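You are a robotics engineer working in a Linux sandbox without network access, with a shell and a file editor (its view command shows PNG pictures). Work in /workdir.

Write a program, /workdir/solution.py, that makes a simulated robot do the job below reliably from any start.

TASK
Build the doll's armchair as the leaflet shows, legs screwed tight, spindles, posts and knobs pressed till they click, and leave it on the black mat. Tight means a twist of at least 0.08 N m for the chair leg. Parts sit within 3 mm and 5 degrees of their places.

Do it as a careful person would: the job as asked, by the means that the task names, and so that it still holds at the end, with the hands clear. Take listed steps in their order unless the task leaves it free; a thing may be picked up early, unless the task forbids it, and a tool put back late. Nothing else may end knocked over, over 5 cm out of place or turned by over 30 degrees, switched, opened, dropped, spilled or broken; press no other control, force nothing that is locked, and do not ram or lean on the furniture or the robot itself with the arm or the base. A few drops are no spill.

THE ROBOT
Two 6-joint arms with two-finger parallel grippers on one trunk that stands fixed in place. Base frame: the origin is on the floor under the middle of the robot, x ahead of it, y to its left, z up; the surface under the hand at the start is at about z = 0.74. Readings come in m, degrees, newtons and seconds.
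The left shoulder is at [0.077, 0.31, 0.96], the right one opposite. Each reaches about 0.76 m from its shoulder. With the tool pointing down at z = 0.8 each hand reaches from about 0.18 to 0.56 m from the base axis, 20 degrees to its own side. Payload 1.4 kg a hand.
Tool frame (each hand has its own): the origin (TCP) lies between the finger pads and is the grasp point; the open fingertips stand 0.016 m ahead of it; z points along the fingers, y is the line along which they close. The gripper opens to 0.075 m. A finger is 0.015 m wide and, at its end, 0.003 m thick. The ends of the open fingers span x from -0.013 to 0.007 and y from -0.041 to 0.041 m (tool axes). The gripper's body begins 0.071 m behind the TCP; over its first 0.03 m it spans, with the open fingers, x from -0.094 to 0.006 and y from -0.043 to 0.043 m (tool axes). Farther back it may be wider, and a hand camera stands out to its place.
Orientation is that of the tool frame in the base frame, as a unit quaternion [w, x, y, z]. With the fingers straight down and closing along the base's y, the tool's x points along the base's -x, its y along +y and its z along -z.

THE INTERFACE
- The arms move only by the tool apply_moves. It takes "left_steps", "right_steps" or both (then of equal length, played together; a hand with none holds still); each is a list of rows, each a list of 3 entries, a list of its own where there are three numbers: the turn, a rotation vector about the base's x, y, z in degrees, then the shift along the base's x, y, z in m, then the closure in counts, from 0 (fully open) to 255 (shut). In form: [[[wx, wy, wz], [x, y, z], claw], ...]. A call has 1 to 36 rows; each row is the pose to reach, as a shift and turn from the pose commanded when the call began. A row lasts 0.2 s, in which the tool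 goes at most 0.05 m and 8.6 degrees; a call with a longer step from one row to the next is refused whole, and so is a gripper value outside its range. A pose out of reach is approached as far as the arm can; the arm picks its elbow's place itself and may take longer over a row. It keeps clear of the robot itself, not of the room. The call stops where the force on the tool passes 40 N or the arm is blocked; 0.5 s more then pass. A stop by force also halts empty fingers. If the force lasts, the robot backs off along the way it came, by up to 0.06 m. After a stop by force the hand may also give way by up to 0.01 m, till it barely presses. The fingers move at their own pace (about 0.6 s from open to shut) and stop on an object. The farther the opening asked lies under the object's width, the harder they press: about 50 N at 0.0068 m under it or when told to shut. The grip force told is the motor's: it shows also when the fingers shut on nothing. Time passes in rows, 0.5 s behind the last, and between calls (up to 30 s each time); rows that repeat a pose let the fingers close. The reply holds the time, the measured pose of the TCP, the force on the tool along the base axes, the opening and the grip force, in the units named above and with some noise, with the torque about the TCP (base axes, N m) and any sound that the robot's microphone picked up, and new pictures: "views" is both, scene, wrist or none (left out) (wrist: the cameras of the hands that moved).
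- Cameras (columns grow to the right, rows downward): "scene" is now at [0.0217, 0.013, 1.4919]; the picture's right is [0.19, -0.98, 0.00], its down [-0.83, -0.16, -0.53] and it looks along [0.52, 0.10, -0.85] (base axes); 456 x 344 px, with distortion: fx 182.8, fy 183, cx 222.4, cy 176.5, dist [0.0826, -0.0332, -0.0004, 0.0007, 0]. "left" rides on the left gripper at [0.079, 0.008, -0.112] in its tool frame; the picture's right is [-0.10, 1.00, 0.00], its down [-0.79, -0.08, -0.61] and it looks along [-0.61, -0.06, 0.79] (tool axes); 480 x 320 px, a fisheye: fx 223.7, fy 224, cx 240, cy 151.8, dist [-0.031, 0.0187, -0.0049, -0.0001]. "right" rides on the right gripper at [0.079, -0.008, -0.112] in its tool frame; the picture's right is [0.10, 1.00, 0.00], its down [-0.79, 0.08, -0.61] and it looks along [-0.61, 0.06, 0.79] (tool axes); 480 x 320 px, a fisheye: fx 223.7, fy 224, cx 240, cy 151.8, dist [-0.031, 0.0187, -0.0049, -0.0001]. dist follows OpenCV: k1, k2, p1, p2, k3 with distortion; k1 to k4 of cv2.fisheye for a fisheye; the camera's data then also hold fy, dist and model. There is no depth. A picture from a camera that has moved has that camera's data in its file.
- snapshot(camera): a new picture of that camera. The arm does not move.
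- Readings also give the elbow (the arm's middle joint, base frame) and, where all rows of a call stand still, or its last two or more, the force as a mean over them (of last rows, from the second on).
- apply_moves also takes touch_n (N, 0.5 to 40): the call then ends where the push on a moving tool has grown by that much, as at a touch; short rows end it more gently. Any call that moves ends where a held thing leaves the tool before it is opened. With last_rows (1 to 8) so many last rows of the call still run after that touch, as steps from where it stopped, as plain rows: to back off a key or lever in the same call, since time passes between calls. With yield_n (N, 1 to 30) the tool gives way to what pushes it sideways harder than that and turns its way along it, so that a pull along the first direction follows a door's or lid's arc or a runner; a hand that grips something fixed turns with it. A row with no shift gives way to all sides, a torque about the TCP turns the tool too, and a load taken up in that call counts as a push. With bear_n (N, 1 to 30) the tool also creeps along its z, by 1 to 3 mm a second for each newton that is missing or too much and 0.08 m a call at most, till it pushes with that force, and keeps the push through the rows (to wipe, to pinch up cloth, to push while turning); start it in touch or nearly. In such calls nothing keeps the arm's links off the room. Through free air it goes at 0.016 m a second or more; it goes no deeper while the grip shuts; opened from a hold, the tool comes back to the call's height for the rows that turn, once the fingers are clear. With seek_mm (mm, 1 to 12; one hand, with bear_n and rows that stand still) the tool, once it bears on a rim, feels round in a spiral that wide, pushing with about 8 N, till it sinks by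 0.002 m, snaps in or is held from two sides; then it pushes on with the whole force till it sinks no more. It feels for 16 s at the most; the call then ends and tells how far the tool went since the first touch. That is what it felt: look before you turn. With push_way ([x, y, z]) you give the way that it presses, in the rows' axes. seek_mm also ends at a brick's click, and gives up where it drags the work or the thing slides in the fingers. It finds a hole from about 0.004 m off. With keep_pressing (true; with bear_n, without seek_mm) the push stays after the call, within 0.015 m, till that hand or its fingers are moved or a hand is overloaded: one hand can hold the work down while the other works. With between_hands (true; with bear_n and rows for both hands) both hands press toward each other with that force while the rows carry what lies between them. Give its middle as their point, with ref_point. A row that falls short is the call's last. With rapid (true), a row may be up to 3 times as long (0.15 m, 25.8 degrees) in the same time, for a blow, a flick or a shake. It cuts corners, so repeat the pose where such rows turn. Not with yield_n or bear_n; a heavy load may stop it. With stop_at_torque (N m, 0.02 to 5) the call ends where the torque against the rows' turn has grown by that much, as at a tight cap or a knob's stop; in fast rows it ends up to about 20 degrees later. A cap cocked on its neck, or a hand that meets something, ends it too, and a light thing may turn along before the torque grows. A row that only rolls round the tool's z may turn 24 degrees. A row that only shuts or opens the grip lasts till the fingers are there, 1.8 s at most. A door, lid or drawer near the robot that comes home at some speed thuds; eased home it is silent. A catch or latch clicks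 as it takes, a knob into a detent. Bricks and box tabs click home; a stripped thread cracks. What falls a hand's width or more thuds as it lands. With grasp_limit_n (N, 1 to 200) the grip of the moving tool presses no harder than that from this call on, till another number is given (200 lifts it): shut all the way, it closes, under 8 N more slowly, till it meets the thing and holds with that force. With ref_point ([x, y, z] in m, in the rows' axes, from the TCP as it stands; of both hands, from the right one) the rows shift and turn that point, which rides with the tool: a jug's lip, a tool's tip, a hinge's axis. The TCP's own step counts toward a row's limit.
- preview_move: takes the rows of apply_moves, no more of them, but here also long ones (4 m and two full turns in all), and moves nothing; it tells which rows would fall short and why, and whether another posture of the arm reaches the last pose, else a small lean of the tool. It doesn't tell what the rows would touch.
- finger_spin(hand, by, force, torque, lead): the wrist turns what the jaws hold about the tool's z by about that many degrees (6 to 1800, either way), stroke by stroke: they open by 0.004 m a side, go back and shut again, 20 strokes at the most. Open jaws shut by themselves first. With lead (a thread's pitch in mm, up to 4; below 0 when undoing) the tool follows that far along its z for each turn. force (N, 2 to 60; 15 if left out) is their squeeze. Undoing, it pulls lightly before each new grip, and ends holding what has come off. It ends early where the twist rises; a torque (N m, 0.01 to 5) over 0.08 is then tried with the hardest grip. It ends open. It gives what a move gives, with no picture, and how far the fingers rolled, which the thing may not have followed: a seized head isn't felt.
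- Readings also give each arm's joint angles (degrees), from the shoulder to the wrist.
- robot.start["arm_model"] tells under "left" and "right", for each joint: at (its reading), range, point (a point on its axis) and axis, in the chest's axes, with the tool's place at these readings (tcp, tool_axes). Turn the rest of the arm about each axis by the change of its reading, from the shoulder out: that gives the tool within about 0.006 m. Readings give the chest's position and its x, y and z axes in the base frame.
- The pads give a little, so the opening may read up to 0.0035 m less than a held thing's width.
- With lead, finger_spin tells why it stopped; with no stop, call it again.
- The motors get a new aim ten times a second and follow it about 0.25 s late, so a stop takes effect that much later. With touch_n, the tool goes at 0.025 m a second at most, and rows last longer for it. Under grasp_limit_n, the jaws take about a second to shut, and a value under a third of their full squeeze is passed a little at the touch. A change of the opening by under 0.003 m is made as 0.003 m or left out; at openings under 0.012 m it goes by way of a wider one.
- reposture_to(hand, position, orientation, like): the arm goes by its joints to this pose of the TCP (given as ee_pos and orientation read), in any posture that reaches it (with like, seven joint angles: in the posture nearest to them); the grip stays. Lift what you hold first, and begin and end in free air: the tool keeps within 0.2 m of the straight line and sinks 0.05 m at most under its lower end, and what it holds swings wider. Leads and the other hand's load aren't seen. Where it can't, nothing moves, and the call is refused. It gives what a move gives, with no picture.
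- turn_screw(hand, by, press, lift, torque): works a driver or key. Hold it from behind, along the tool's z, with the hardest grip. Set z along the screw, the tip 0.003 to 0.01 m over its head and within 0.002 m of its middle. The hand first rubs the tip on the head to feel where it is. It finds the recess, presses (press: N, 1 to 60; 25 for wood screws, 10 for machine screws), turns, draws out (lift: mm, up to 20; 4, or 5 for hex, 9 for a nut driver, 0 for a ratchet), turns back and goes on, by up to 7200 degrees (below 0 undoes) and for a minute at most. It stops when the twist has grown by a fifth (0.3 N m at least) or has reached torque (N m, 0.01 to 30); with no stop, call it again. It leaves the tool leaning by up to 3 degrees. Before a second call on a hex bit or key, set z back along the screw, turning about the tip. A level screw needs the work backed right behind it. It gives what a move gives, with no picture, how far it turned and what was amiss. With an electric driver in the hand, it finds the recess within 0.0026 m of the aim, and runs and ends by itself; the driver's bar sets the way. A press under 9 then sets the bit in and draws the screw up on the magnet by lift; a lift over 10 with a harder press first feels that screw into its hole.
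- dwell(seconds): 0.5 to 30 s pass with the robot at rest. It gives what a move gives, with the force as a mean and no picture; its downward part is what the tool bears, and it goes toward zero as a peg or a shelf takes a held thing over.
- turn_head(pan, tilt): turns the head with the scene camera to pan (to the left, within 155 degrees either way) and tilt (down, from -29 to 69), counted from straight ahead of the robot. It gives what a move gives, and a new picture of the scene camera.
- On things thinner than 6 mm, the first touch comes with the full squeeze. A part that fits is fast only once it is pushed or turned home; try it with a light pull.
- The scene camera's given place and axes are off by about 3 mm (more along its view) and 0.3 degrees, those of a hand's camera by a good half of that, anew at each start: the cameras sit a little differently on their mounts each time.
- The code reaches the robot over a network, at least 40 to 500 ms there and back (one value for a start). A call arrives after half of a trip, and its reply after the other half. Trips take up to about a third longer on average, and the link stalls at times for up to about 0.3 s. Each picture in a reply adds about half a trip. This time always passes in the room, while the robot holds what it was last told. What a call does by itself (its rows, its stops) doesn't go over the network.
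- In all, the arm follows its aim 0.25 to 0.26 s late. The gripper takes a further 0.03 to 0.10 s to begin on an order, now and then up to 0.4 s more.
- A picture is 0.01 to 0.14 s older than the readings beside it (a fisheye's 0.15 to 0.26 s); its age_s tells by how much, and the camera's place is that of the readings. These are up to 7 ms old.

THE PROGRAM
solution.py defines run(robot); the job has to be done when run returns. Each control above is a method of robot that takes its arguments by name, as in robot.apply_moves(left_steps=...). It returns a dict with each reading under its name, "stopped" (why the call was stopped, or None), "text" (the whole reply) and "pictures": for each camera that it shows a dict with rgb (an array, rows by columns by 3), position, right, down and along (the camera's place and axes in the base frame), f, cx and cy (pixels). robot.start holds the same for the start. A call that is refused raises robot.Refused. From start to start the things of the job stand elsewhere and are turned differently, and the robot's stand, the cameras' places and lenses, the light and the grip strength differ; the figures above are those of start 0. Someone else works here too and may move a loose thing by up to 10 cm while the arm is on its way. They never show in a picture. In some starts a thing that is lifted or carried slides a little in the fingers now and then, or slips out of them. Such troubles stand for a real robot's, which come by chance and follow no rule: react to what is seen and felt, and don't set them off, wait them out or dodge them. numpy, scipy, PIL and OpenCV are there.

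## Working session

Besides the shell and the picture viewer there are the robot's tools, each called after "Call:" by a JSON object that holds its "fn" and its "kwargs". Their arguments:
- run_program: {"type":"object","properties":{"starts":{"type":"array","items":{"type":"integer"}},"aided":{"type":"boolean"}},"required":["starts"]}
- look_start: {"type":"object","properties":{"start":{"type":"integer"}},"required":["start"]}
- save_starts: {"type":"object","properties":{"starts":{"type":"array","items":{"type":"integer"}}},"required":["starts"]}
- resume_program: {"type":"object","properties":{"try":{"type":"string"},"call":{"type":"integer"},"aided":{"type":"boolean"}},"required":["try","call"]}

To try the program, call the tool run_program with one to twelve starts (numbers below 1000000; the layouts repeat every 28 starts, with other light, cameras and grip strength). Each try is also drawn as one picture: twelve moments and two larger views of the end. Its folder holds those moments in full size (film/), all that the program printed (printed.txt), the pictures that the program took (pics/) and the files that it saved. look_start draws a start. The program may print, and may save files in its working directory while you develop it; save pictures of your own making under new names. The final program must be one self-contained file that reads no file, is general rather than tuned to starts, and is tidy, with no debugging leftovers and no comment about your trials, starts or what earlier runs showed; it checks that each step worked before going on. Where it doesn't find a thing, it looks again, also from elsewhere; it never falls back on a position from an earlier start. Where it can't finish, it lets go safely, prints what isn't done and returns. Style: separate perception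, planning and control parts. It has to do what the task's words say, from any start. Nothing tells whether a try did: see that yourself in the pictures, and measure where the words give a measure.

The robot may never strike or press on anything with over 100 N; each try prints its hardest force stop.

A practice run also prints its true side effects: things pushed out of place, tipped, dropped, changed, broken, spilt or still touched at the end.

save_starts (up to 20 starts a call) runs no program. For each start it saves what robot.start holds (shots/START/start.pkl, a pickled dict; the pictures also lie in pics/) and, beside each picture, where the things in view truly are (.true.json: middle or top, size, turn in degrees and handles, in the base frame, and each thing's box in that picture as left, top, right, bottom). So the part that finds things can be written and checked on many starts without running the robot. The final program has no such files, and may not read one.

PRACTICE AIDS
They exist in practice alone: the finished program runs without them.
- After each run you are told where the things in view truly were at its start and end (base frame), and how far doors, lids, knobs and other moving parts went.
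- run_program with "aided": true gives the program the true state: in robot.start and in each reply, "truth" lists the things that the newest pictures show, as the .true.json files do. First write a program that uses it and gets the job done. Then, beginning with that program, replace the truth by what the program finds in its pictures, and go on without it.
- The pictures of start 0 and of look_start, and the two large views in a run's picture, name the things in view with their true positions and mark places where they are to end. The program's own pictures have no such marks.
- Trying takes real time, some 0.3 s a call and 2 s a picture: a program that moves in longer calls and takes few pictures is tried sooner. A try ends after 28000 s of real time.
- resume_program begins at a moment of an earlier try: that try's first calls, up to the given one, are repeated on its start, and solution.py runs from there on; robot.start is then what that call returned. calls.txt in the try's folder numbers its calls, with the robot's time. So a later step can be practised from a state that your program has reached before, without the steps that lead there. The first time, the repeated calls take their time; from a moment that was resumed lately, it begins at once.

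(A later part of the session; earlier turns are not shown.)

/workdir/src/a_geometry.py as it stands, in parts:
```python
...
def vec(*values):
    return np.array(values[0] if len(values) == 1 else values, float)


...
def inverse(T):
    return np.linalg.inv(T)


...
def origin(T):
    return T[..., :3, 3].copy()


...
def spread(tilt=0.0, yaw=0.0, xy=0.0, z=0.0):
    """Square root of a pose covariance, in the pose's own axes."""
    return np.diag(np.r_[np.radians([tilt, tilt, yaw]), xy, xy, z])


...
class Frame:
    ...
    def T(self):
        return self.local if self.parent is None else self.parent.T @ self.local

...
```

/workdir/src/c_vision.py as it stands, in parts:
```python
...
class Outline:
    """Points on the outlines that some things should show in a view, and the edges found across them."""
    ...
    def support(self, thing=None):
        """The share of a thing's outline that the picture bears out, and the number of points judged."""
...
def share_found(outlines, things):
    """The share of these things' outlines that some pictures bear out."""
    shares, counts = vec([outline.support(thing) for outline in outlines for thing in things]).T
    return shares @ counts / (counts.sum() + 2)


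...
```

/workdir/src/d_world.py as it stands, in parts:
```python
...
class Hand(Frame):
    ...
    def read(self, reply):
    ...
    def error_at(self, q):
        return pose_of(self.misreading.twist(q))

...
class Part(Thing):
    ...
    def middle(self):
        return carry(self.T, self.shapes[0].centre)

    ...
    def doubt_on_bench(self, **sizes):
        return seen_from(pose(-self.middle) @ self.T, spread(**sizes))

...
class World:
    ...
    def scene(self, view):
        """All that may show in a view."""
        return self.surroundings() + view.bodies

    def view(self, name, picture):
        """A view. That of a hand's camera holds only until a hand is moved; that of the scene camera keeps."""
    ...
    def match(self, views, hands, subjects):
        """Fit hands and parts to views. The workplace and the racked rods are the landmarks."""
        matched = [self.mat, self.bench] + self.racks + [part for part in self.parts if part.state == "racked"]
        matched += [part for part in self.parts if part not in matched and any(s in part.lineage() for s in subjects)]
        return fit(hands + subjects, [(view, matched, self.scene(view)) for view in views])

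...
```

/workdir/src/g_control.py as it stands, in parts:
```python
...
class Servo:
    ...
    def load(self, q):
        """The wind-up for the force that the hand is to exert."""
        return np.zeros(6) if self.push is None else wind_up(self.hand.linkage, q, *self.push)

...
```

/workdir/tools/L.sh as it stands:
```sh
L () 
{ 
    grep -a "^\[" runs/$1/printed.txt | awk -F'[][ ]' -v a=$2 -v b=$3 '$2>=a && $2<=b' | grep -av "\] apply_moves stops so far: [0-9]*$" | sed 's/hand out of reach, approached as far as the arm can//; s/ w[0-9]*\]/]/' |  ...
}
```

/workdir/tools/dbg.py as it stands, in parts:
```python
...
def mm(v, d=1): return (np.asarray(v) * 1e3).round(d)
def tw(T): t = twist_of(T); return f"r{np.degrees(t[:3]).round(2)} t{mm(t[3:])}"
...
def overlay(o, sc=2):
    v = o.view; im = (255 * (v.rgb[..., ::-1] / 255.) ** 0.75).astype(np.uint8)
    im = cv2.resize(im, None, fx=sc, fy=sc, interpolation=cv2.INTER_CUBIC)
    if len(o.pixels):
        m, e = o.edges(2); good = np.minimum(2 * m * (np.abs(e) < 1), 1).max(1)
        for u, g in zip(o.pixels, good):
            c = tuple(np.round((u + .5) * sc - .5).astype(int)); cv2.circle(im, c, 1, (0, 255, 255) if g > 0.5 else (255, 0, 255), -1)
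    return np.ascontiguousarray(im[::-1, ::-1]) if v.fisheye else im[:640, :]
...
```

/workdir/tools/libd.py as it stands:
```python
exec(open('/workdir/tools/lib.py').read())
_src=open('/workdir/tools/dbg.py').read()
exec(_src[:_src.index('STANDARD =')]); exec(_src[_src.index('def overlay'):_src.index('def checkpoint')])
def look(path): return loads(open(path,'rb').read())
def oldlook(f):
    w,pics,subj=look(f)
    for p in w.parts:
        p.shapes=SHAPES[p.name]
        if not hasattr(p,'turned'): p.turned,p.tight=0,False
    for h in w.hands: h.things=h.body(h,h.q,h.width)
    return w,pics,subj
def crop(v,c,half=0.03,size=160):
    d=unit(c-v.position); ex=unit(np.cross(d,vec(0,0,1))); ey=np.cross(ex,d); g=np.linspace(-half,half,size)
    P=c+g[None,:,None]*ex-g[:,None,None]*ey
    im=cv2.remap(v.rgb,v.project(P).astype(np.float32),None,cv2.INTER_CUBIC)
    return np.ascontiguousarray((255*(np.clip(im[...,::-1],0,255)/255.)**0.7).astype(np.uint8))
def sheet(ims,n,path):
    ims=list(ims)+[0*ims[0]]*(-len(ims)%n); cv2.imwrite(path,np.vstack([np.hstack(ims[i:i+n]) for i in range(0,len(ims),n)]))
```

View /tmp/s.png

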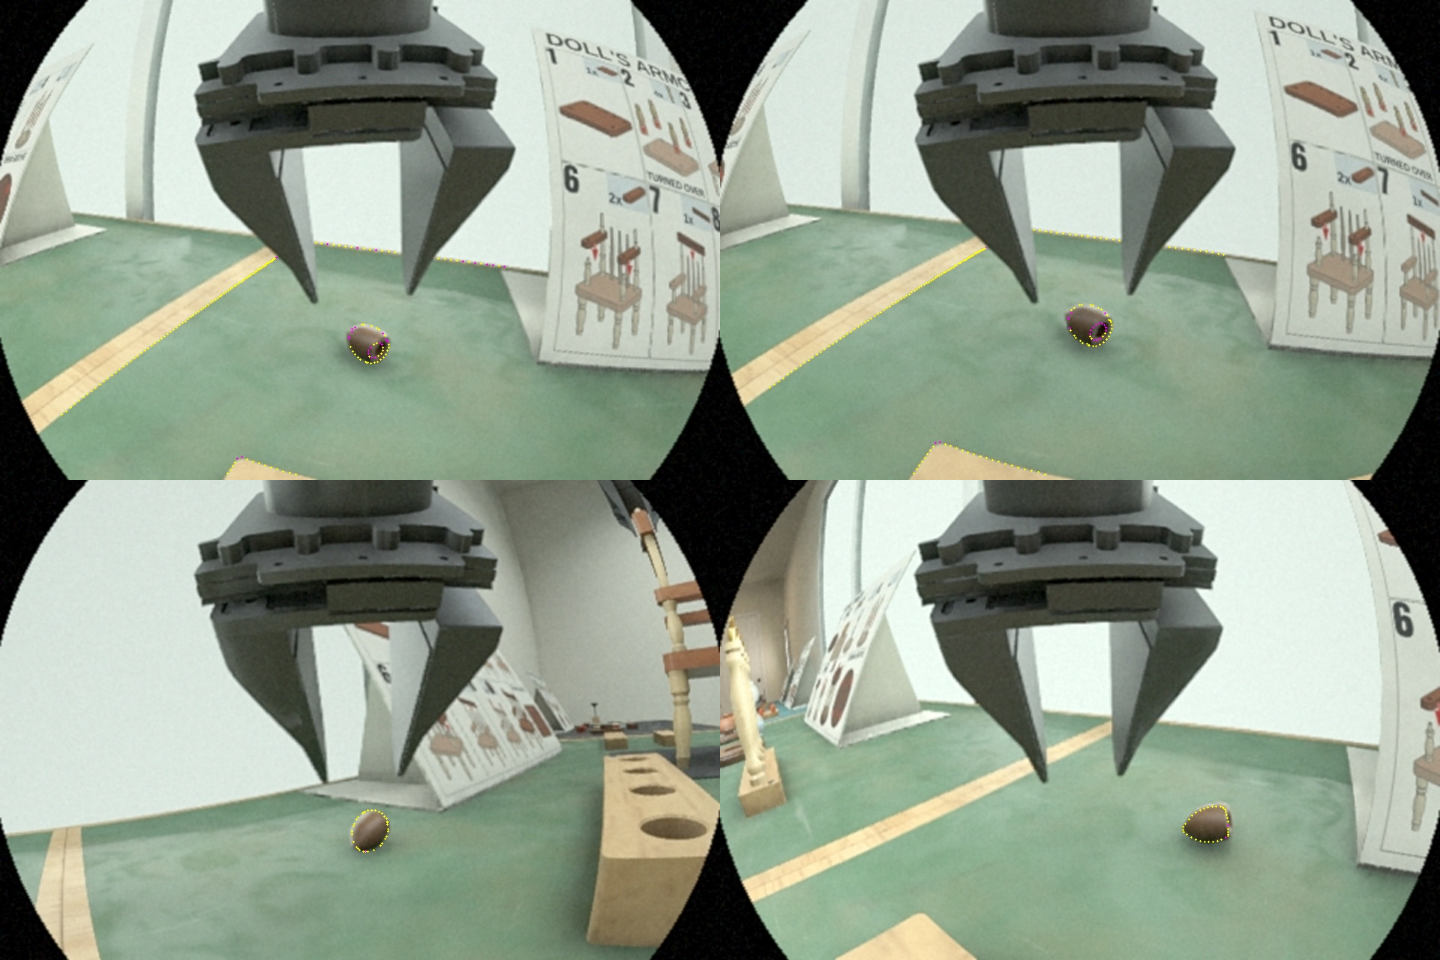

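```bash
cd /workdir && sed -n 95,240p src/c_vision.py
```

```text
            near = np.flatnonzero(to_centre @ to_centre - np.maximum(local_rays @ to_centre, 0) ** 2 < shape.radius ** 2)
            if len(near):
                met = shape.range_along(local_eye, local_rays[near])
                first = met < ranges[near]
                ranges[near[first]] = met[first]
                tints[near[first]] = TINTS.get(shape.material, np.nan)
    return ranges, tints


def in_sight(eye, points, things):
    """Which points an eye sees past some things."""
    return cast(eye, unit(points - eye), things)[0] > np.linalg.norm(points - eye, axis=1)


class Outline:
    """Points on the outlines that some things should show in a view, and the edges found across them."""

    STEP = 0.5

    def __init__(self, view, things, scene, pitch=4.0):
        self.view, self.things = view, things
        points, tangents, owners, creased = [np.zeros((0, 3))], [np.zeros((0, 3))], [np.zeros(0, int)], [np.zeros(0, bool)]
        for index, thing in enumerate(things):
            T = thing.T
            eye = carry(inverse(T), view.position)
            for shape in thing.shapes:
                for p, t in shape.outline(eye, pitch / view.focal[0]):
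                    points.append(carry(T, p))
                    tangents.append(t @ T[:3, :3].T)
                    owners.append(np.full(len(p), index))
                    creased.append(np.full(len(p), isinstance(shape, Board)))
        on = view.shows(view.project(np.concatenate(points)))
        points, tangents, owners, creased = (np.concatenate(values)[on] for values in (points, tangents, owners, creased))
        pixels = view.project(points)
        along = unit(view.project(points + 1e-4 * tangents) - pixels)
        normals = along[:, ::-1] * (1, -1)
        depth = np.linalg.norm(points - view.position, axis=1)
        sides = [cast(view.position, view.rays(pixels + side * normals), scene) for side in (-2.0, 2.0)]
        slack = 0.004 + 0.03 * depth
        near, far = np.minimum(sides[0][0], sides[1][0]), np.maximum(sides[0][0], sides[1][0])
        contrast = (sides[1][1] - sides[0][1])[:, :2]
        seam = ~creased & (far < depth + slack) & (contrast == 0).all(1)
        on = (near > depth - 3 * slack) & (far > depth - slack) & ~seam
        self.points, self.owners, self.pixels = points[on], owners[on], pixels[on]
        self.along, self.normals = along[on], normals[on]
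        self.contrast = contrast[on]

    def jacobian(self, frames):
        """How far each point moves across its edge, in pixels, for a twist of each frame."""
        moved = [self.view.project(self.points + 1e-5 * axis) - self.pixels for axis in np.eye(3)]
        gradient = np.stack([(m * self.normals).sum(1) for m in moved], 1) / 1e-5
        blocks = []
        for frame in frames:
            T = frame.T
            moves = vec([frame in thing.lineage() for thing in self.things])[self.owners] - (frame in self.view.lineage())
            block = np.c_[np.cross(self.points - origin(T), gradient) @ T[:3, :3], gradient @ T[:3, :3]]
            blocks.append(block * moves[:, None])
        return blocks

    def edges(self, reach):
        """For offsets across each point: how well an edge there suits it, and that edge's exact offset."""
        offsets = np.arange(-reach - 2, reach + 2 + self.STEP, self.STEP)
        if not len(self.pixels):
            return np.zeros((0, len(offsets) - 8)), np.zeros((0, len(offsets) - 8))
        line = self.pixels[:, None] + offsets[:, None] * self.normals[:, None]
        strips = [self.view.colours(line + k * self.along[:, None]) for k in (-1.2, 0, 1.2)]
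        profile = np.mean(strips, 0)
        brightness = (profile[:, 8:] + profile[:, :-8]).mean(-1) / 2
        slope = np.linalg.norm(profile[:, 2:] - profile[:, :-2], axis=-1)
        before, here, after = slope[:, 2:-4], slope[:, 3:-3], slope[:, 4:-2]
        peak = (here > before) & (here >= after)
        exact = offsets[4:-4] + self.STEP * np.where(peak, (after - before) / (2 * (2 * here - before - after) + 1e-6), 0)
        askew = np.linalg.norm(strips[2] - strips[0], axis=-1)[:, 4:-4] / 2.4
        strength = np.maximum(here - 0.7 * askew - 1.5, 0) / (2.5 + 0.04 * brightness)
        hue = tint(profile)[..., :2]
        misfit = np.linalg.norm(hue[:, 8:] - hue[:, :-8] - self.contrast[:, None], axis=-1)
        allowed = 0.1 + 0.4 * np.linalg.norm(self.contrast, axis=-1, keepdims=True) + 0.1 * ~self.contrast.any(-1, keepdims=True)
        suits = np.nan_to_num(0.1 + 0.9 * np.exp(-0.5 * (misfit / allowed) ** 2), nan=0.6)
        return peak * self.view.shows(line[:, 4:-4], 1) * suits * strength ** 2 / (1 + strength ** 2), exact

    def support(self, thing=None):
        """The share of a thing's outline that the picture bears out, and the number of points judged."""
        on = np.ones(len(self.points), bool) if thing is None else self.owners == self.things.index(thing)
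        if not on.any():
            return 0.0, 0
        merit, exact = self.edges(2)
        return float(np.minimum(2 * merit * (np.abs(exact) < 1.0), 1).max(1)[on].mean()), int(on.sum())


def share_found(outlines, things):
    """The share of these things' outlines that some pictures bear out."""
    shares, counts = vec([outline.support(thing) for outline in outlines for thing in things]).T
    return shares @ counts / (counts.sum() + 2)


def best_offsets(J, mean, merit, exact, reach, trials):
    """The unknowns x, with prior N(mean, I), for which the offsets J x meet the most edges."""
    rows = np.arange(len(J))
    starts = [np.zeros(len(mean))]
    width = 1.5
    if trials:
        width = max(1.5, reach / 7)
        field = gaussian_filter1d(maximum_filter1d(merit, int(2 * width) | 1, axis=1), 2 * width, axis=1)
        guesses = mean + np.random.default_rng(0).standard_normal((trials, len(mean))) * 1.2
        some = rows[::1 + len(rows) // 500]
        cells = np.clip((guesses @ J[some].T + reach) / Outline.STEP + 0.5, 0, field.shape[1] - 1).astype(int)
        starts += list(guesses[np.argsort(-field[some, cells].sum(1))[:7]])
    order = np.argsort(-merit, axis=1)[:, :6]
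    merit, exact = merit[rows[:, None], order], exact[rows[:, None], order]
    results = []
    for x in starts:
        for sigma in np.geomspace(width * 1.3, 0.55, 9 if trials else 5):
            weight = merit * np.exp(-0.5 * ((exact - (J @ x)[:, None]) / sigma) ** 2)
            score = np.log1p(weight.sum(1) / 0.15).sum()
            weight /= weight.sum(1, keepdims=True) + 0.15
            noise = max(EDGE_NOISE, sigma) ** 2
            information = J.T @ (J * weight.sum(1)[:, None]) / noise
            x = np.linalg.solve(information + np.eye(len(x)), J.T @ (weight * exact).sum(1) / noise + mean)
        results.append((0.3 * score - 0.5 * length(x - mean) ** 2, x, information))
    return max(results, key=lambda result: result[0])[1:]


def fit(frames, sightings, rounds=3):
    """Adjust uncertain frames so that outlines meet edges. A sighting is (view, things to match, things that hide)."""
    priors = [frame.local for frame in frames]
    roots = [frame.doubt for frame in frames]
    state = np.zeros(6 * len(frames))
    for attempt in range(rounds):
        outlines = [Outline(*sighting) for sighting in sightings]
        J = np.vstack([np.hstack([block @ root for block, root in zip(outline.jacobian(frames), roots)])
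                       for outline in outlines])
        if not len(J):
            return outlines
        wide = float(np.clip(3 * np.percentile(np.linalg.norm(J, axis=1), 80), 4, 30))
        reach = int(wide if attempt == 0 else 4 if attempt == rounds - 1 else max(4, wide / 3))
        merit, exact = map(np.vstack, zip(*[outline.edges(reach) for outline in outlines]))
        step, information = best_offsets(J, -state, merit, exact, reach, 1500 if attempt == 0 and reach > 4 else 0)
        state += step
        for i, frame in enumerate(frames):
            frame.local = priors[i] @ pose_of(roots[i] @ state[6 * i:6 * i + 6])
    covariance = np.linalg.inv(information + np.eye(len(state)))
    for i, frame in enumerate(frames):
        frame.doubt = roots[i] @ np.linalg.cholesky(covariance[6 * i:6 * i + 6, 6 * i:6 * i + 6])
    return [Outline(*sighting) for sighting in sightings]
```

```bash
cd /workdir && cat > tools/t86.py <<'EOF'
exec(open('/workdir/tools/libd.py').read())
ims=[]
for n in (743,745,754,757):
    w,pics,sub=look(f'runs/020_start84/look/{n:04d}.pkl'); h=w.hands[0]; b=h.local
    print(n,'q',h.q.round(),'err',tw(h.error_at(h.q)),'sd',np.degrees(np.linalg.norm(h.doubt,axis=1)[:3]).round(2),mm(np.linalg.norm(h.doubt,axis=1)[3:]),'age',pics['left'].get('age_s'))
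    v=w.view('left',pics['left']); matched=[w.mat,w.bench]+w.racks
    ims.append(overlay(Outline(v,matched+list(sub),w.scene(v))))
    kb=[k.local for k in sub]
    for k in sub: k.doubt=k.doubt_on_bench(tilt=1,yaw=10,xy=0.01,z=0.0002)
    for it in range(3):
        h.doubt=spread(2,2,0.006,0.006); o=w.match([v],[h],list(sub))
    print('   ',o[0].support(),tw(inverse(b)@h.local),'world',mm(origin(h.local)-origin(b)),[(k.middle.round(3),share_found(o,[k])) for k in sub])
    ims.append(overlay(o[0]))
sheet([cv2.resize(i,(600,400)) for i in ims[:2]+ims[6:]],2,'/tmp/s.png')
EOF
export OMP_NUM_THREADS=1; python3 tools/t86.py
```

```text
743 q [  4.  60.  60.  26.   0. -12.] err r[ 1.46 -2.89 -1.51] t[-0.  -5.6 -8.6] sd [0.26 0.26 0.27] [1.3 1.4 1.3] age 0.221
    (0.8580590635632794, 174) r[-0.37 -0.14  0.15] t[0.4 1.6 2.2] world [ 0.6  1.5 -2.2] [(array([0.673, 0.329, 0.749]), np.float64(0.7320407522604295))]
745 q [  4.  64.  56.  27.   0. -12.] err r[ 1.25 -2.85 -1.54] t[ 0.5 -4.4 -7.6] sd [0.18 0.19 0.22] [0.8 0.9 0.9] age 0.236
    (0.9090045435591086, 186) r[-0.05 -0.02  0.23] t[0.4 0.7 0.6] world [-0.1  0.6 -0.9] [(array([0.673, 0.329, 0.749]), np.float64(0.7104517291271673))]
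754 q [ 11.  68.  50.  29. -41.  44.] err r[-1.25 -1.92  0.57] t[-3.2 -5.4 -7. ] sd [0.27 0.27 0.28] [1.4 1.3 1.3] age 0.24
    (0.9647705688403236, 579) r[ 0.06  0.13 -0.14] t[ 0.7 -2.4 -0. ] world [-2.  -1.3 -0.6] []
757 q [  1.  75.  29.  47.  23. -32.] err r[ 2.24 -1.85 -2.67] t[ 3.5 -2.9 -8. ] sd [0.27 0.27 0.27] [1.4 1.3 1.3] age 0.222
    (0.8848231036851417, 149) r[-0.89  0.74  0.67] t[13.5 11.2  3.5] world [-13.6   3.  -11.2] []
```

View /tmp/s.png

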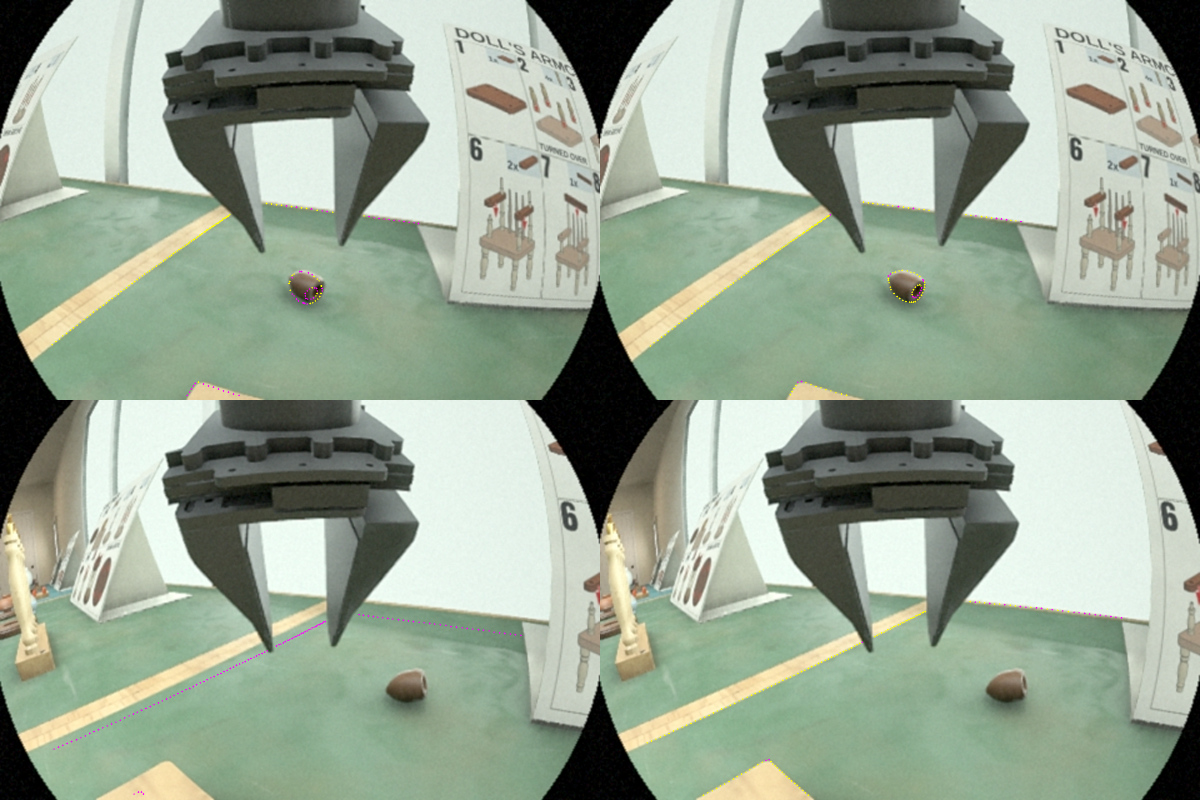

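```bash
cd /workdir && cat > /tmp/t.py <<'EOF'
exec(open('/workdir/tools/libd.py').read())
log=pickle.load(open('runs/020_start84/log.pkl','rb'))
for n,c,kw,r,s in log:
    if 746<=n<=759:
        a,q,l,sure=s['left']; print(n,c,len(kw.get('left_steps',[])),r['time_s'],vec(r['left_ee_pos']).round(4),'q',q.round(1),'lag',(a-q).round(1),'w',r['left_gripper_width'],r['left_finger_force'],vec(r['left_joint angles']))
w,pics,sub=look('runs/020_start84/look/0757.pkl'); h=w.hands[0]; print(origin(h.reading),h.q)
w,pics,sub=look('runs/020_start84/look/0745.pkl'); k=sub[0]; print(k.T[:3,2], k.middle)
EOF
python3 /tmp/t.py; cat src/b2_kinematics.py | sed -n 5,76p
```

```text
746 apply_moves 15 1707.2 [0.6737 0.3311 0.7565] q [  3.7  72.6  44.5  29.3   0.9 -12.9] lag [-0.2  0.8 -0.5  0.5  0.4 -0.1] w 0.0388 0.0 [-3.5 72.6  0.  44.6 29.3 91.1 12.9]
747 apply_moves 2 1708.2 [0.6733 0.3309 0.7556] q [  3.7  72.9  44.   29.7   0.9 -12.9] lag [-0.2  0.8 -0.3  0.4  0.4 -0.1] w 0.0388 0.1 [-3.5 73.   0.  43.8 30.1 91.1 12.9]
748 apply_moves 2 1711.6 [0.6723 0.3321 0.7547] q [  3.7  73.5  42.8  31.    1.1 -12.9] lag [-0.2  0.2  1.  -0.8  0.3 -0.1] w 0.0 6.4 [-3.6 73.6  0.  42.6 31.1 91.2 12.9]
749 apply_moves 2 1712.7 [0.6727 0.3317 0.7546] q [  3.7  73.6  42.5  31.1   1.1 -12.9] lag [-0.2  0.   1.3 -1.   0.3 -0.1] w 0.0 6.3 [-3.6 73.8  0.  42.3 31.3 91.2 12.9]
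750 apply_moves 2 1713.9 [0.6727 0.3318 0.7545] q [  3.7  73.7  42.5  31.1   1.1 -12.9] lag [-0.2  0.   1.3 -1.   0.3 -0.1] w 0.03 0.0 [-3.6 73.8  0.  42.1 31.4 91.2 12.9]
751 apply_moves 0 1715.0 [0.6728 0.3318 0.7546] q [  3.7  73.7  42.4  31.2   1.1 -12.9] lag [-0.2 -0.   1.3 -1.   0.3 -0.1] w 0.03 0.1 [-3.6 73.8  0.  42.1 31.4 91.2 12.9]
752 apply_moves 23 1720.2 [0.6422 0.3288 0.7926] q [  3.6  60.   60.8  26.8   1.1 -12.9] lag [-0.3 -1.4  1.2 -0.9  0.1 -0.4] w 0.03 0.0 [-3.5 59.9  0.  60.9 26.6 91.2 13. ]
753 apply_moves 11 1723.2 [0.6646 0.336  0.7908] q [ 11.4  68.2  50.4  29.1 -40.8  44.2] lag [ 0.5  0.2  0.6 -0.3 -0.5  0.4] w 0.03 0.1 [-11.5  68.2   0.   50.3  29.3  49.2 -44.3]
755 apply_moves 14 1727.9 [0.6597 0.3505 0.7873] q [  0.8  77.9  25.7  50.3  22.7 -31.6] lag [-0.4 -1.5  2.6 -1.6  1.  -0.4] w 0.03 0.0 [ -0.7  77.9   0.   25.7  50.4 112.8  31.6]
756 apply_moves 3 1729.1 [0.6668 0.3517 0.7984] q [  0.8  75.3  29.3  47.   23.2 -31.6] lag [-0.2 -0.2  0.2  0.4  0.5  0.2] w 0.03 0.0 [ -0.7  75.5   0.   28.9  47.1 113.3  31.7]
758 apply_moves 2 1732.4 [0.664  0.3518 0.7951] q [  0.8  75.5  29.3  47.4  23.3 -31.7] lag [-0.2 -0.4  0.2 -0.   0.3  0.2] w 0.03 0.1 [ -0.7  75.5   0.   29.4  47.3 113.4  31.7]
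759 apply_moves 0 1733.5 [0.6641 0.3518 0.7952] q [  0.8  75.6  29.1  47.5  23.3 -31.7] lag [-0.2 -0.5  0.4 -0.1  0.3  0.2] w 0.03 0.0 [ -0.7  75.5   0.   29.4  47.3 113.4  31.7]
[0.6664 0.3528 0.7979] [  0.807   75.3263  29.2618  46.9603  23.1812 -31.5928]
[0.7807 0.6249 0.    ] [0.6749 0.3279 0.7493]
# ======================================================================================

UPPER_ARM = 0.264
FOREARM = (0.245, 0.060)
WRIST_LINK = 0.074
WRIST_IN_TOOL = vec(-0.044, 0, -0.1663)
TOOL_AT_REST = np.array([[0.0, 0, 1], [0, 1, 0], [-1, 0, 0]])
JOINT_AXES = (2, 1, 1, 1, 2, 0)
JOINT_LIMITS = vec([(-100, 100), (-88, 118), (2, 175), (-88, 88), (-88, 88), (-118, 118)])


def tool_pose(position, bearing=0.0, lean=0.0, roll=0.0):
    """A tool pose that leans from straight down towards a bearing, and is then rolled about its own z."""
    return pose(position) @ turn(z=bearing) @ turn(y=180 - lean) @ turn(z=roll)


def turns(axis, angles):
    """A stack of turns about one axis."""
    out = np.tile(np.eye(4), np.shape(angles) + (1, 1))
    i, j = (axis + 1) % 3, (axis + 2) % 3
    out[..., i, i] = out[..., j, j] = np.cos(np.radians(angles))
    out[..., j, i] = np.sin(np.radians(angles))
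    out[..., i, j] = -out[..., j, i]
    return out


def leeway(q):
    """How many degrees the joints keep from their limits, and the arm from being stretched out."""
    free = np.minimum(q - JOINT_LIMITS[:, 0], JOINT_LIMITS[:, 1] - q).min(-1)
    return np.nan_to_num(np.minimum(free, (q[..., 2] - 24) / 2), nan=-90)


class Linkage:
    """One arm. Its methods take single poses or joint vectors as well as stacks of them."""

    def __init__(self, side):
        self.sign = 1 if side == "left" else -1
        self.foot = vec(0.06, 0.3 * self.sign, 0.96)
        self.offsets = [pose(self.foot), shift(0.02), shift(z=UPPER_ARM) @ turn(y=-90),
                        shift(FOREARM[0], 0, FOREARM[1]), shift(WRIST_LINK), np.eye(4)]
        self.flange = pose(rotation=TOOL_AT_REST) @ pose(-WRIST_IN_TOOL)

    def links(self, q):
        """The frames at the six joints, and at the tool."""
        steps = [offset @ turns(axis, q[..., i]) for i, (offset, axis) in enumerate(zip(self.offsets, JOINT_AXES))]
        return list(itertools.accumulate(steps + [self.flange], np.matmul))

    def tool(self, q):
        return self.links(q)[-1]

    def jacobian(self, q):
        """The tool's turn and shift, in base axes, for a radian of each joint."""
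        links = self.links(q)
        axes = np.stack([link[..., :3, k] for link, k in zip(links, JOINT_AXES)], -1)
        levers = np.stack([origin(links[-1]) - origin(link) for link in links[:6]], -1)
        return np.concatenate([axes, np.cross(axes, levers, axis=-2)], -2)

    def joints(self, T):
        """The joint angles for a tool pose; not a number if the arm is too short. Limits are not checked."""
        wrist = T[..., :3, :3] @ WRIST_IN_TOOL + origin(T) - self.foot
        base = np.arctan2(wrist[..., 1], wrist[..., 0])
        hand = turns(2, -np.degrees(base))[..., :3, :3] @ T[..., :3, :3] @ TOOL_AT_REST.T
        pitch = np.pi / 2 + wrap(np.arctan2(-hand[..., 2, 0], hand[..., 0, 0]) - np.pi / 2, 2 * np.pi)
        out = np.hypot(wrist[..., 0], wrist[..., 1]) - 0.02 - WRIST_LINK * np.cos(pitch)
        up = wrist[..., 2] + WRIST_LINK * np.sin(pitch)
        forearm = math.hypot(*FOREARM)
        cosine = (out ** 2 + up ** 2 - UPPER_ARM ** 2 - forearm ** 2) / (2 * UPPER_ARM * forearm)
        bend = np.arccos(np.where(np.abs(cosine) < 1, cosine, np.nan))
        shoulder = np.arctan2(out, up) - np.arctan2(forearm * np.sin(bend), UPPER_ARM + forearm * np.cos(bend))
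        elbow = bend + math.atan2(FOREARM[1], FOREARM[0])
        yaw, roll = np.arcsin(np.clip(hand[..., 1, 0], -1, 1)), np.arctan2(-hand[..., 1, 2], hand[..., 1, 1])
        return np.degrees(np.stack([base, shoulder, elbow, pitch - shoulder - elbow + np.pi / 2, yaw, roll], -1))
```

```bash
cd /workdir && . tools/L.sh; L 020_start104 738 762 170 | grep -av "settle\|identify"; echo; L 020_start86 818 830 230 | grep -av settle; echo;  L 020_start108 420 430 170; echo; L 020_start108 806 822 150 | grep -a "##"
```

```text
[739 1860s] look 0.91/465 | l  r[0.09 0.07 0.09] t[ 0.3  0.  -0.5] | knob 0.59 r[-0. -0. -0.] t[-0.   0.5 -0.2]
[740 1863s] left [0.4815 0.2832 0.7825] q [ -0.  27. 133. -26.  -5.  -5.] lag [-0.6  0.9 -0.3 -1.4 -0.6 -0.2] F [-4.6  0.8  2.2] M [0.05 0.03 0.02] w 44.8 miss [3.9 0.2 2
[741 1863s] look 0.92/469 | l  r[ 0.09 -0.16  0.01] t[-0.6  0.7 -0.3] | knob 0.70 r[-0.26 -0.03 -0.  ] t[ 0.   0.  -0.1]
[742 1867s] left [0.4989 0.2807 0.7617] q [ -1.  34. 129. -28.  -4.  -6.] lag [-0.5  1.2 -0.7 -1.3  0.1 -0.1] F [-4.4  0.3  4. ] M [ 0.03 -0.05 -0.02] w 44.8 miss [1.5 0.
[744 1872s] ## TROUBLE the knob is not where it should be check_grip < take < take_as_planned < pick_up < bring < mount < persist
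[748 1881s] left [0.46   0.2835 0.7953] q [ -0.  22. 138. -24.  -5.  -5.] lag [ 0.1 -0.5  0.8 -0.5 -0.4  0.5] F [ 1.5 -0.5 -3.1] M [ 0.   -0.08  0.01] w 30.0 miss [-1.  -
[750 1884s] look 0.95/541 | l  r[ 0.1  -0.04 -0.06] t[-0.6  0.1  0.6]
[750 1884s] ##  inspect [0.505 0.279 0.749] False knob
[755 1901s] look 0.97/667 | l  r[ 0.08 -0.06  0.12] t[0.1 0.4 0.7]
[757 1906s] look 0.95/337 | l  r[-0.11 -0.04 -0.18] t[ 0.3  0.4 -0.8]
[757 1906s] ##  inspect [0.446 0.281 0.749] True knob loose [0.44  0.283 0.749] x96 z[-0.11  0.99  0.  ]
[760 1914s] look 0.97/314 | l  r[0.03 0.07 0.12] t[ 0.1 -1.3  0.9] | knob 0.92 r[-0.61 -0.    0.  ] t[-0.  -0.7  0.5]
[761 1917s] left [0.439  0.3019 0.7838] q [ 19.  44. 103.  39. -28. -81.] lag [-0.8  0.4  1.3 -2.   0.4 -1.2] F [-2.   1.3  1.9] M [-0.03  0.04 -0.02] w 37.0 miss [ 0.1  
[762 1917s] look 0.97/318 | l  r[ 0.02 -0.04 -0.04] t[-0.6  0.3  0.4] | knob 0.89 r[-0.23 -0.01  0.  ] t[-0.  -0.1 -0.1]

[820 1814s] ##  took left  knob held [0.339 0.564 0.75 ] x119 z[-0.87 -0.49  0.  ] lean 35 w 17.8
[821 1817s] left [0.3458 0.5698 0.7925] q [ 52.  27. 121.   6. -23.  15.] lag [-0.5 -1.3  0.2 -0.3 -0.5 -0.1] F [-0.2  0.6 -2.2] M [ 0.07 -0.04  0.  ] w 17.8 miss [ 1.4  0.4 -1.3] [-0.5  0.2 -0.1]
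[826 1829s] look 0.81/534 0.69/502 | l  r[-0.06  0.11  0.15] t[-0.5  0.6 -0.1] | r  r[ 0.06 -0.16 -0.3 ] t[-0.4  1.5 -1.1] | knob 0.45 r[ 2.93 -5.82  0.03] t[ 2.1  0.1 -7.1] | seat 0.70 r[-0.09 -0.11  1.46] t[-0.2 -3.1  0. ]
[826 1829s] look 0.75/550 0.68/510 | l  r[-0.06  0.06  0.19] t[-0.1  0.7 -0.3] | r  r[ 0.06 -0.17 -0.3 ] t[-0.3  1.4 -1.1] | knob 0.17 r[-16.85  -1.2   -5.09] t[-0.2 -0.3  4.8] | seat 0.68 r[-0.1  -0.09  1.39] t[-0.3 -3.1 -0. ]
[826 1829s] look 0.79/516 0.72/475 | l  r[-0.06  0.08  0.17] t[-0.3  0.6 -0.2] | r  r[ 0.06 -0.17 -0.3 ] t[-0.4  1.5 -1.1] | seat 0.68 r[-0.1  -0.1   1.42] t[-0.2 -3.1 -0. ]
[826 1829s] ## TROUBLE the knob is not where it should be look < watch < present < mount < persist

[420 952s] left [0.254  0.1746 0.758 ] q [-43.  38. 118.  40.   4.  16.] lag [ 0.4  0.6  0.3 -0.4  0.4  0.8] F [-0.1 -0.6  4.2] M [-0.09  0.09  0.08] w 36.4 miss [-0.6  0
[420 952s]   settle True [-0.6  0.1 -0.1]
[421 953s] ##  took left  knob held [0.254 0.175 0.749] x123 z[ 0.51 -0.79 -0.34] lean 20 w 17.6
[422 955s] left [0.254  0.1752 0.7919] q [-42.  32. 117.  47.   4.  16.] lag [ 0.3 -0.7 -0.9  1.   0.4  0.8] F [-0.4 -0.6 -2.3] M [-0.05 -0.02  0.  ] w 17.6 miss [ 0.2  0
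[424 965s] look 0.96/312 | l  r[0.14 0.04 0.37] t[-0.9 -0.4  0.8] | knob 0.82 r[-0.93  5.27  0.37] t[-1.8 -0.1 -1.2]
[425 966s]   settle True [-0.2  0.2 -0.3]
[426 969s] left [0.2535 0.1779 0.7601] q [-38.  16. 143.  12.  -3.  25.] lag [ 0.3  0.4  0.1  0.1 -0.6  0.6] F [-0.9  1.   3.6] M [0.04 0.05 0.  ] w 17.6 miss [-0.1  0.6 
[427 970s] left [0.253  0.1782 0.7581] q [-38.  17. 143.  12.  -3.  25.] lag [ 0.3  1.4  0.2 -0.9 -0.6 -0.1] F [ 0.  -0.1  7.5] M [0.09 0.12 0.  ] w 17.6 miss [-0.6  0.9 
[428 971s] apply_moves stopped in row 1 (left hand): the force on the tool passed its limit at 40 N (the readings are from after the stop); the commanded pose is now the 
[429 975s] left [0.2611 0.1629 0.8058] q [-39.  10. 135.  26.  -3.  23.] lag [-0.7 -0.9 -0.8  0.9  0.5  0.1] F [ 3.1 -1.8 -1.8] M [0.02 0.04 0.01] w 37.6 miss [ 0.3  0.1 
[429 975s] ##  put down knob loose [0.254 0.176 0.749] x-60 z[ 0.5  -0.87  0.  ]

[809 1787s] ##  took left  knob held [0.257 0.172 0.749] x-66 z[ 0.43 -0.9   0.  ] lean 0 w 17.6
[815 1806s] ## TROUBLE the knob cannot be fitted in this grip present < mount < persist
```

```bash
cd /workdir && . tools/L.sh; L 020_start109 312 328 190 ; echo; L 020_start109 690 700 190; echo; L 020_start98 545 566 200 | grep -av "^\[[0-9]* [0-9]*s\] right"
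```

```text
[314 780s] look 0.75/323 | l  r[ 0.51  0.16 -0.13] t[ 0.2 -3.9 -0.8] | leg 0.08 r[ 0.13  0.   -0.  ] t[-0.  -0.1  0. ]
[314 780s] look 0.91/312 | l  r[ 0.48  0.15 -0.14] t[ 0.2 -4.  -0.7] | leg 0.79 r[-4.2   0.39 -0.  ] t[ 0.  -0.1  1. ]
[315 783s] left [0.4504 0.453  0.8532] q [27. 28. 98. 33. -8. -4.] lag [ 1.8  3.5  0.7 -2.   4.7  1.8] F [-1.  -7.5  8.3] M [0.14 0.22 0.08] w 41.6 miss [ 14.7 -24.1  19. ] [-4.1 -3.8 -1.9]
[316 783s] look 0.91/296 | l  r[0.14 0.14 0.01] t[ 0.1 -1.5 -0.4] | leg 0.84 r[-0.4   0.21 -0.  ] t[-0.2 -0.2  0.5]
[317 787s] left [0.4581 0.453  0.84  ] q [27. 30. 98. 31. -9. -5.] lag [ 1.4  5.5  0.8 -3.7  5.6  1.5] F [-3.7 -8.7 16. ] M [0.48 0.35 0.1 ] w 41.3 miss [ 15.1 -26.2  33.1] [-4.2 -4.3 -1.6]
[320 791s] apply_moves stopped in row 2 (left hand): the force on the tool passed its limit at 46 N (the readings are from after the stop); the commanded pose is now the measured one
[320 791s]   settle False [ 19.3 -33.9  27.9]
[321 792s] ## TROUBLE the leg is not where it should be check_grip < take < take_as_planned < pick_up < bring < mount < persist
[325 800s] left [0.4523 0.4583 0.866 ] q [27. 27. 97. 35. -7. -4.] lag [ 0.3 -1.6 -1.5  2.9 -2.2 -0.3] F [ 0.2 -1.7 -1.6] M [-0.07 -0.09  0.03] w 29.8 miss [  3.7   5.2 -13.2] [ 1.8  0.3 -0.
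[328 806s] look 0.82/694 | l  r[ 0.08  0.06 -0.07] t[0.1 1.3 0.2] | leg 0.72 r[ 0.14 -0.34 -0.  ] t[ 0.4 -0.2 -0. ]

[691 1696s] look 0.95/212 | l  r[-0.05 -0.03 -0.03] t[-0.3  0.3  0.2]
[691 1696s] identify 0.95 arm loose [0.499 0.174 0.747] x90 z[0. 0. 1.]
[694 1700s] look 0.95/205 | l  r[0.04 0.05 0.04] t[ 0.3 -0.1 -0.1]
[694 1700s] identify 0.96 arm loose [0.499 0.174 0.747] x90 z[0. 0. 1.]
[694 1700s] ##  inspect [0.498 0.175 0.747] True arm loose [0.499 0.174 0.747] x90 z[0. 0. 1.]
[697 1717s] apply_moves stopped in row 26 (right hand): the force on the tool passed its limit at 40 N (the readings are from after the stop); the commanded pose is now the measured one
[697 1717s] ## TROUBLE the right hand was stopped: stopped in row 26 (right hand): the force on the tool passed its limit at 40 N (the readings are from after the stop); the commanded pose i
[700 1723s] right [ 0.5574 -0.074   0.924 ] q [ 18.  39.  72.  33.  34. -38.] lag [-0.6 -0.7 -0.   0.9  1.3 -0.9] F [ 5.2  1.5 -0.1] M [-0.01 -0.04 -0.06] w 28.5 miss [-1.6  2.  -5.5] [-0.3 

[550 1248s] look 0.86/630 0.88/830 | l  r[-0.11 -0.12  0.04] t[0.5 0.  0.3] | r  r[-0.07  0.06 -0.07] t[-0.3  0.1 -0.5] | short post 0.74 r[-0.64 -0.75  0.02] t[ 2.1 -0.5 -0.9] | seat 0.85 r[0.   0.11
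[553 1252s] look 0.85/605 0.88/884 | l  r[ 0.04 -0.05 -0.03] t[-0.  0.  0.] | r  r[0.06 0.2  0.02] t[1.2 0.4 1.4] | short post 0.71 r[0.04 0.11 0.  ] t[-0.2  0.   0.2] | seat 0.86 r[0.02 0.   0.02] t[
[557 1258s]   settle False short post pins [[6.7, 0.4, 22.9]] tilt [-0.  -1.6  0. ] F [3.1 4.5 1.5] click False
[558 1260s]   rel short post pins [[5.3, 0.6, 8.3]] tilt [ 0.1 -1.3  0.1] F [3.6 3.7 3.9] click False
[558 1260s] ##  engaged 12.0 short post pins [[5.3, 0.6, 8.3]] tilt [ 0.1 -1.3  0.1] F [3.6 3.7 3.9] click False
[559 1262s]   rel short post pins [[5.3, 0.8, 8.0]] tilt [ 0.2 -1.5 -0. ] F [4.  5.  6.3] click False
[560 1269s] ##   push 19.0 short post pins [[5.9, 1.3, 7.8]] tilt [ 0.4 -1.7 -0.2] F [-1.7 -2.4  2.9] click False 
[561 1274s] apply_moves stopped in row 22 (right hand): the arm was blocked; the commanded pose is now the measured one
[561 1274s] ##   push 25.0 short post pins [[11.6, 2.3, 9.0]] tilt [ 0.6 -2.8 -0. ] F [-2.1 -2.8  0.9] click False stopped in row 22 (right hand): the arm was blocked; the commanded pose is now the me
[564 1276s] look 0.85/598 0.88/891 | l  r[ 0.07  0.03 -0.02] t[ 0.5 -0.1 -0.1] | r  r[ 0.17 -0.39  0.17] t[-2.4 -2.  -1.2] | short post 0.75 r[0.13 3.19 0.02] t[-3.9  0.1  0.3] | seat 0.85 r[-0.04 -0.
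[564 1276s] ## TROUBLE the short post is not in its hole insert < mount < persist
```

```bash
cd /workdir && . tools/L.sh; L 020_start109 305 314 150; L 020_start109 695 712 170 | grep -av identify; python3 - <<'EOF'
import cv2,numpy as np
d='/workdir/runs/020_start109/look/'
ims=[cv2.resize(cv2.imread(d+n),(720,480)) for n in ('0314.jpg','0316.jpg')]
e=cv2.imread('/workdir/runs/020_start98/look/0553.jpg')
cv2.imwrite('/tmp/s.png',np.vstack([np.hstack(ims[:2]),cv2.resize(e,(1440,480))]))
EOF
```

```text
[305 763s] left [0.2411 0.1224 0.8203] q [-49.  14. 128.  35.  -1.   7.] lag [-0.8  0.7 -0.4  0.5 -0.5  2.4] F [0.8 0.3 2.8] M [-0.04  0.01  0.34] w 2
[306 763s] look 0.84/561 | l  r[-0.05  0.12  0.07] t[0.7 0.4 0.2] | seat 0.82 r[ 0.01  0.01 -1.2 ] t[-1.6 -1.5 -0. ]
[307 765s] left [0.239  0.1248 0.8201] q [-51.  13. 129.  35.  -1.  18.] lag [-0.5  0.1 -0.3  0.3 -0.6  1.8] F [ 3.3 -1.5  4.2] M [0.07 0.16 0.2 ] w 2
[308 765s] look 0.86/543 | l  r[-0.01 -0.09  0.07] t[ 0.   0.8 -0.2] | seat 0.84 r[ 0.04 -0.01  5.91] t[ 4.1  5.2 -0.1]
[310 772s] left [0.2374 0.1256 0.8873] q [-51.   5. 121.  51.  -1.  18.] lag [ 0.2  0.4 -1.5  0.5 -0.3  0.3] F [-0.4  0.3 -1.4] M [-0.03 -0.03 -0.02] 
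[310 772s] ##  screwed 1104.0 seat loose [0.323 0.138 0.752] x-40 z[-0. -0. -1.]
[310 772s] CHECKPOINT ## mounted leg
[314 780s] look 0.75/323 | l  r[ 0.51  0.16 -0.13] t[ 0.2 -3.9 -0.8] | leg 0.08 r[ 0.13  0.   -0.  ] t[-0.  -0.1  0. ]
[314 780s] look 0.91/312 | l  r[ 0.48  0.15 -0.14] t[ 0.2 -4.  -0.7] | leg 0.79 r[-4.2   0.39 -0.  ] t[ 0.  -0.1  1. ]
[697 1717s] apply_moves stopped in row 26 (right hand): the force on the tool passed its limit at 40 N (the readings are from after the stop); the commanded pose is now t
[697 1717s] ## TROUBLE the right hand was stopped: stopped in row 26 (right hand): the force on the tool passed its limit at 40 N (the readings are from after the stop); 
[700 1723s] right [ 0.5574 -0.074   0.924 ] q [ 18.  39.  72.  33.  34. -38.] lag [-0.6 -0.7 -0.   0.9  1.3 -0.9] F [ 5.2  1.5 -0.1] M [-0.01 -0.04 -0.06] w 28.5 miss [-1
[703 1732s] look 0.92/526 | r  r[-0.27 -0.04  0.06] t[ 1.6 -0.3  0.9] | arm 0.91 r[ 0.   -0.06 -0.07] t[ 0.1  0.1 -0.1]
[704 1735s] right [0.4996 0.1443 0.7744] q [ 39.  70.  49.  23.  36. -38.] lag [ 0.2  0.3  0.3 -0.3 -0.1  0. ] F [-5.2 -4.5  0.9] M [ 0.01 -0.02  0.07] w 45.4 miss [ 0.9 
[705 1735s] look 0.87/537 | r  r[-0.17 -0.   -0.06] t[ 0.5 -0.9 -0.2] | arm 0.91 r[ 0.02 -0.18  0.27] t[ 0.6 -0.3 -0.3]
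[706 1740s] right [0.5003 0.167  0.7559] q [ 41.  78.  38.  25.  35. -37.] lag [ 0.2  0.1  0.6 -0.2 -0.2  0.2] F [-6.9 -6.6  1.5] M [ 0.07 -0.05  0.03] w 45.4 miss [ 1.3 
[706 1740s]   settle True [ 1.3  0.2 -0.5]
[707 1741s] ##  took right  arm held [0.5   0.175 0.747] x90 z[ 0. -0.  1.] lean 49 w 26.6
[708 1743s] right [0.4958 0.1649 0.7752] q [ 41.  78.  33.  32.  35. -37.] lag [-0.2 -2.7  1.6 -1.4  0.2 -0.2] F [ 0.   1.  -1.1] M [ 0.04 -0.02  0.03] w 26.6 miss [ -4.3
```

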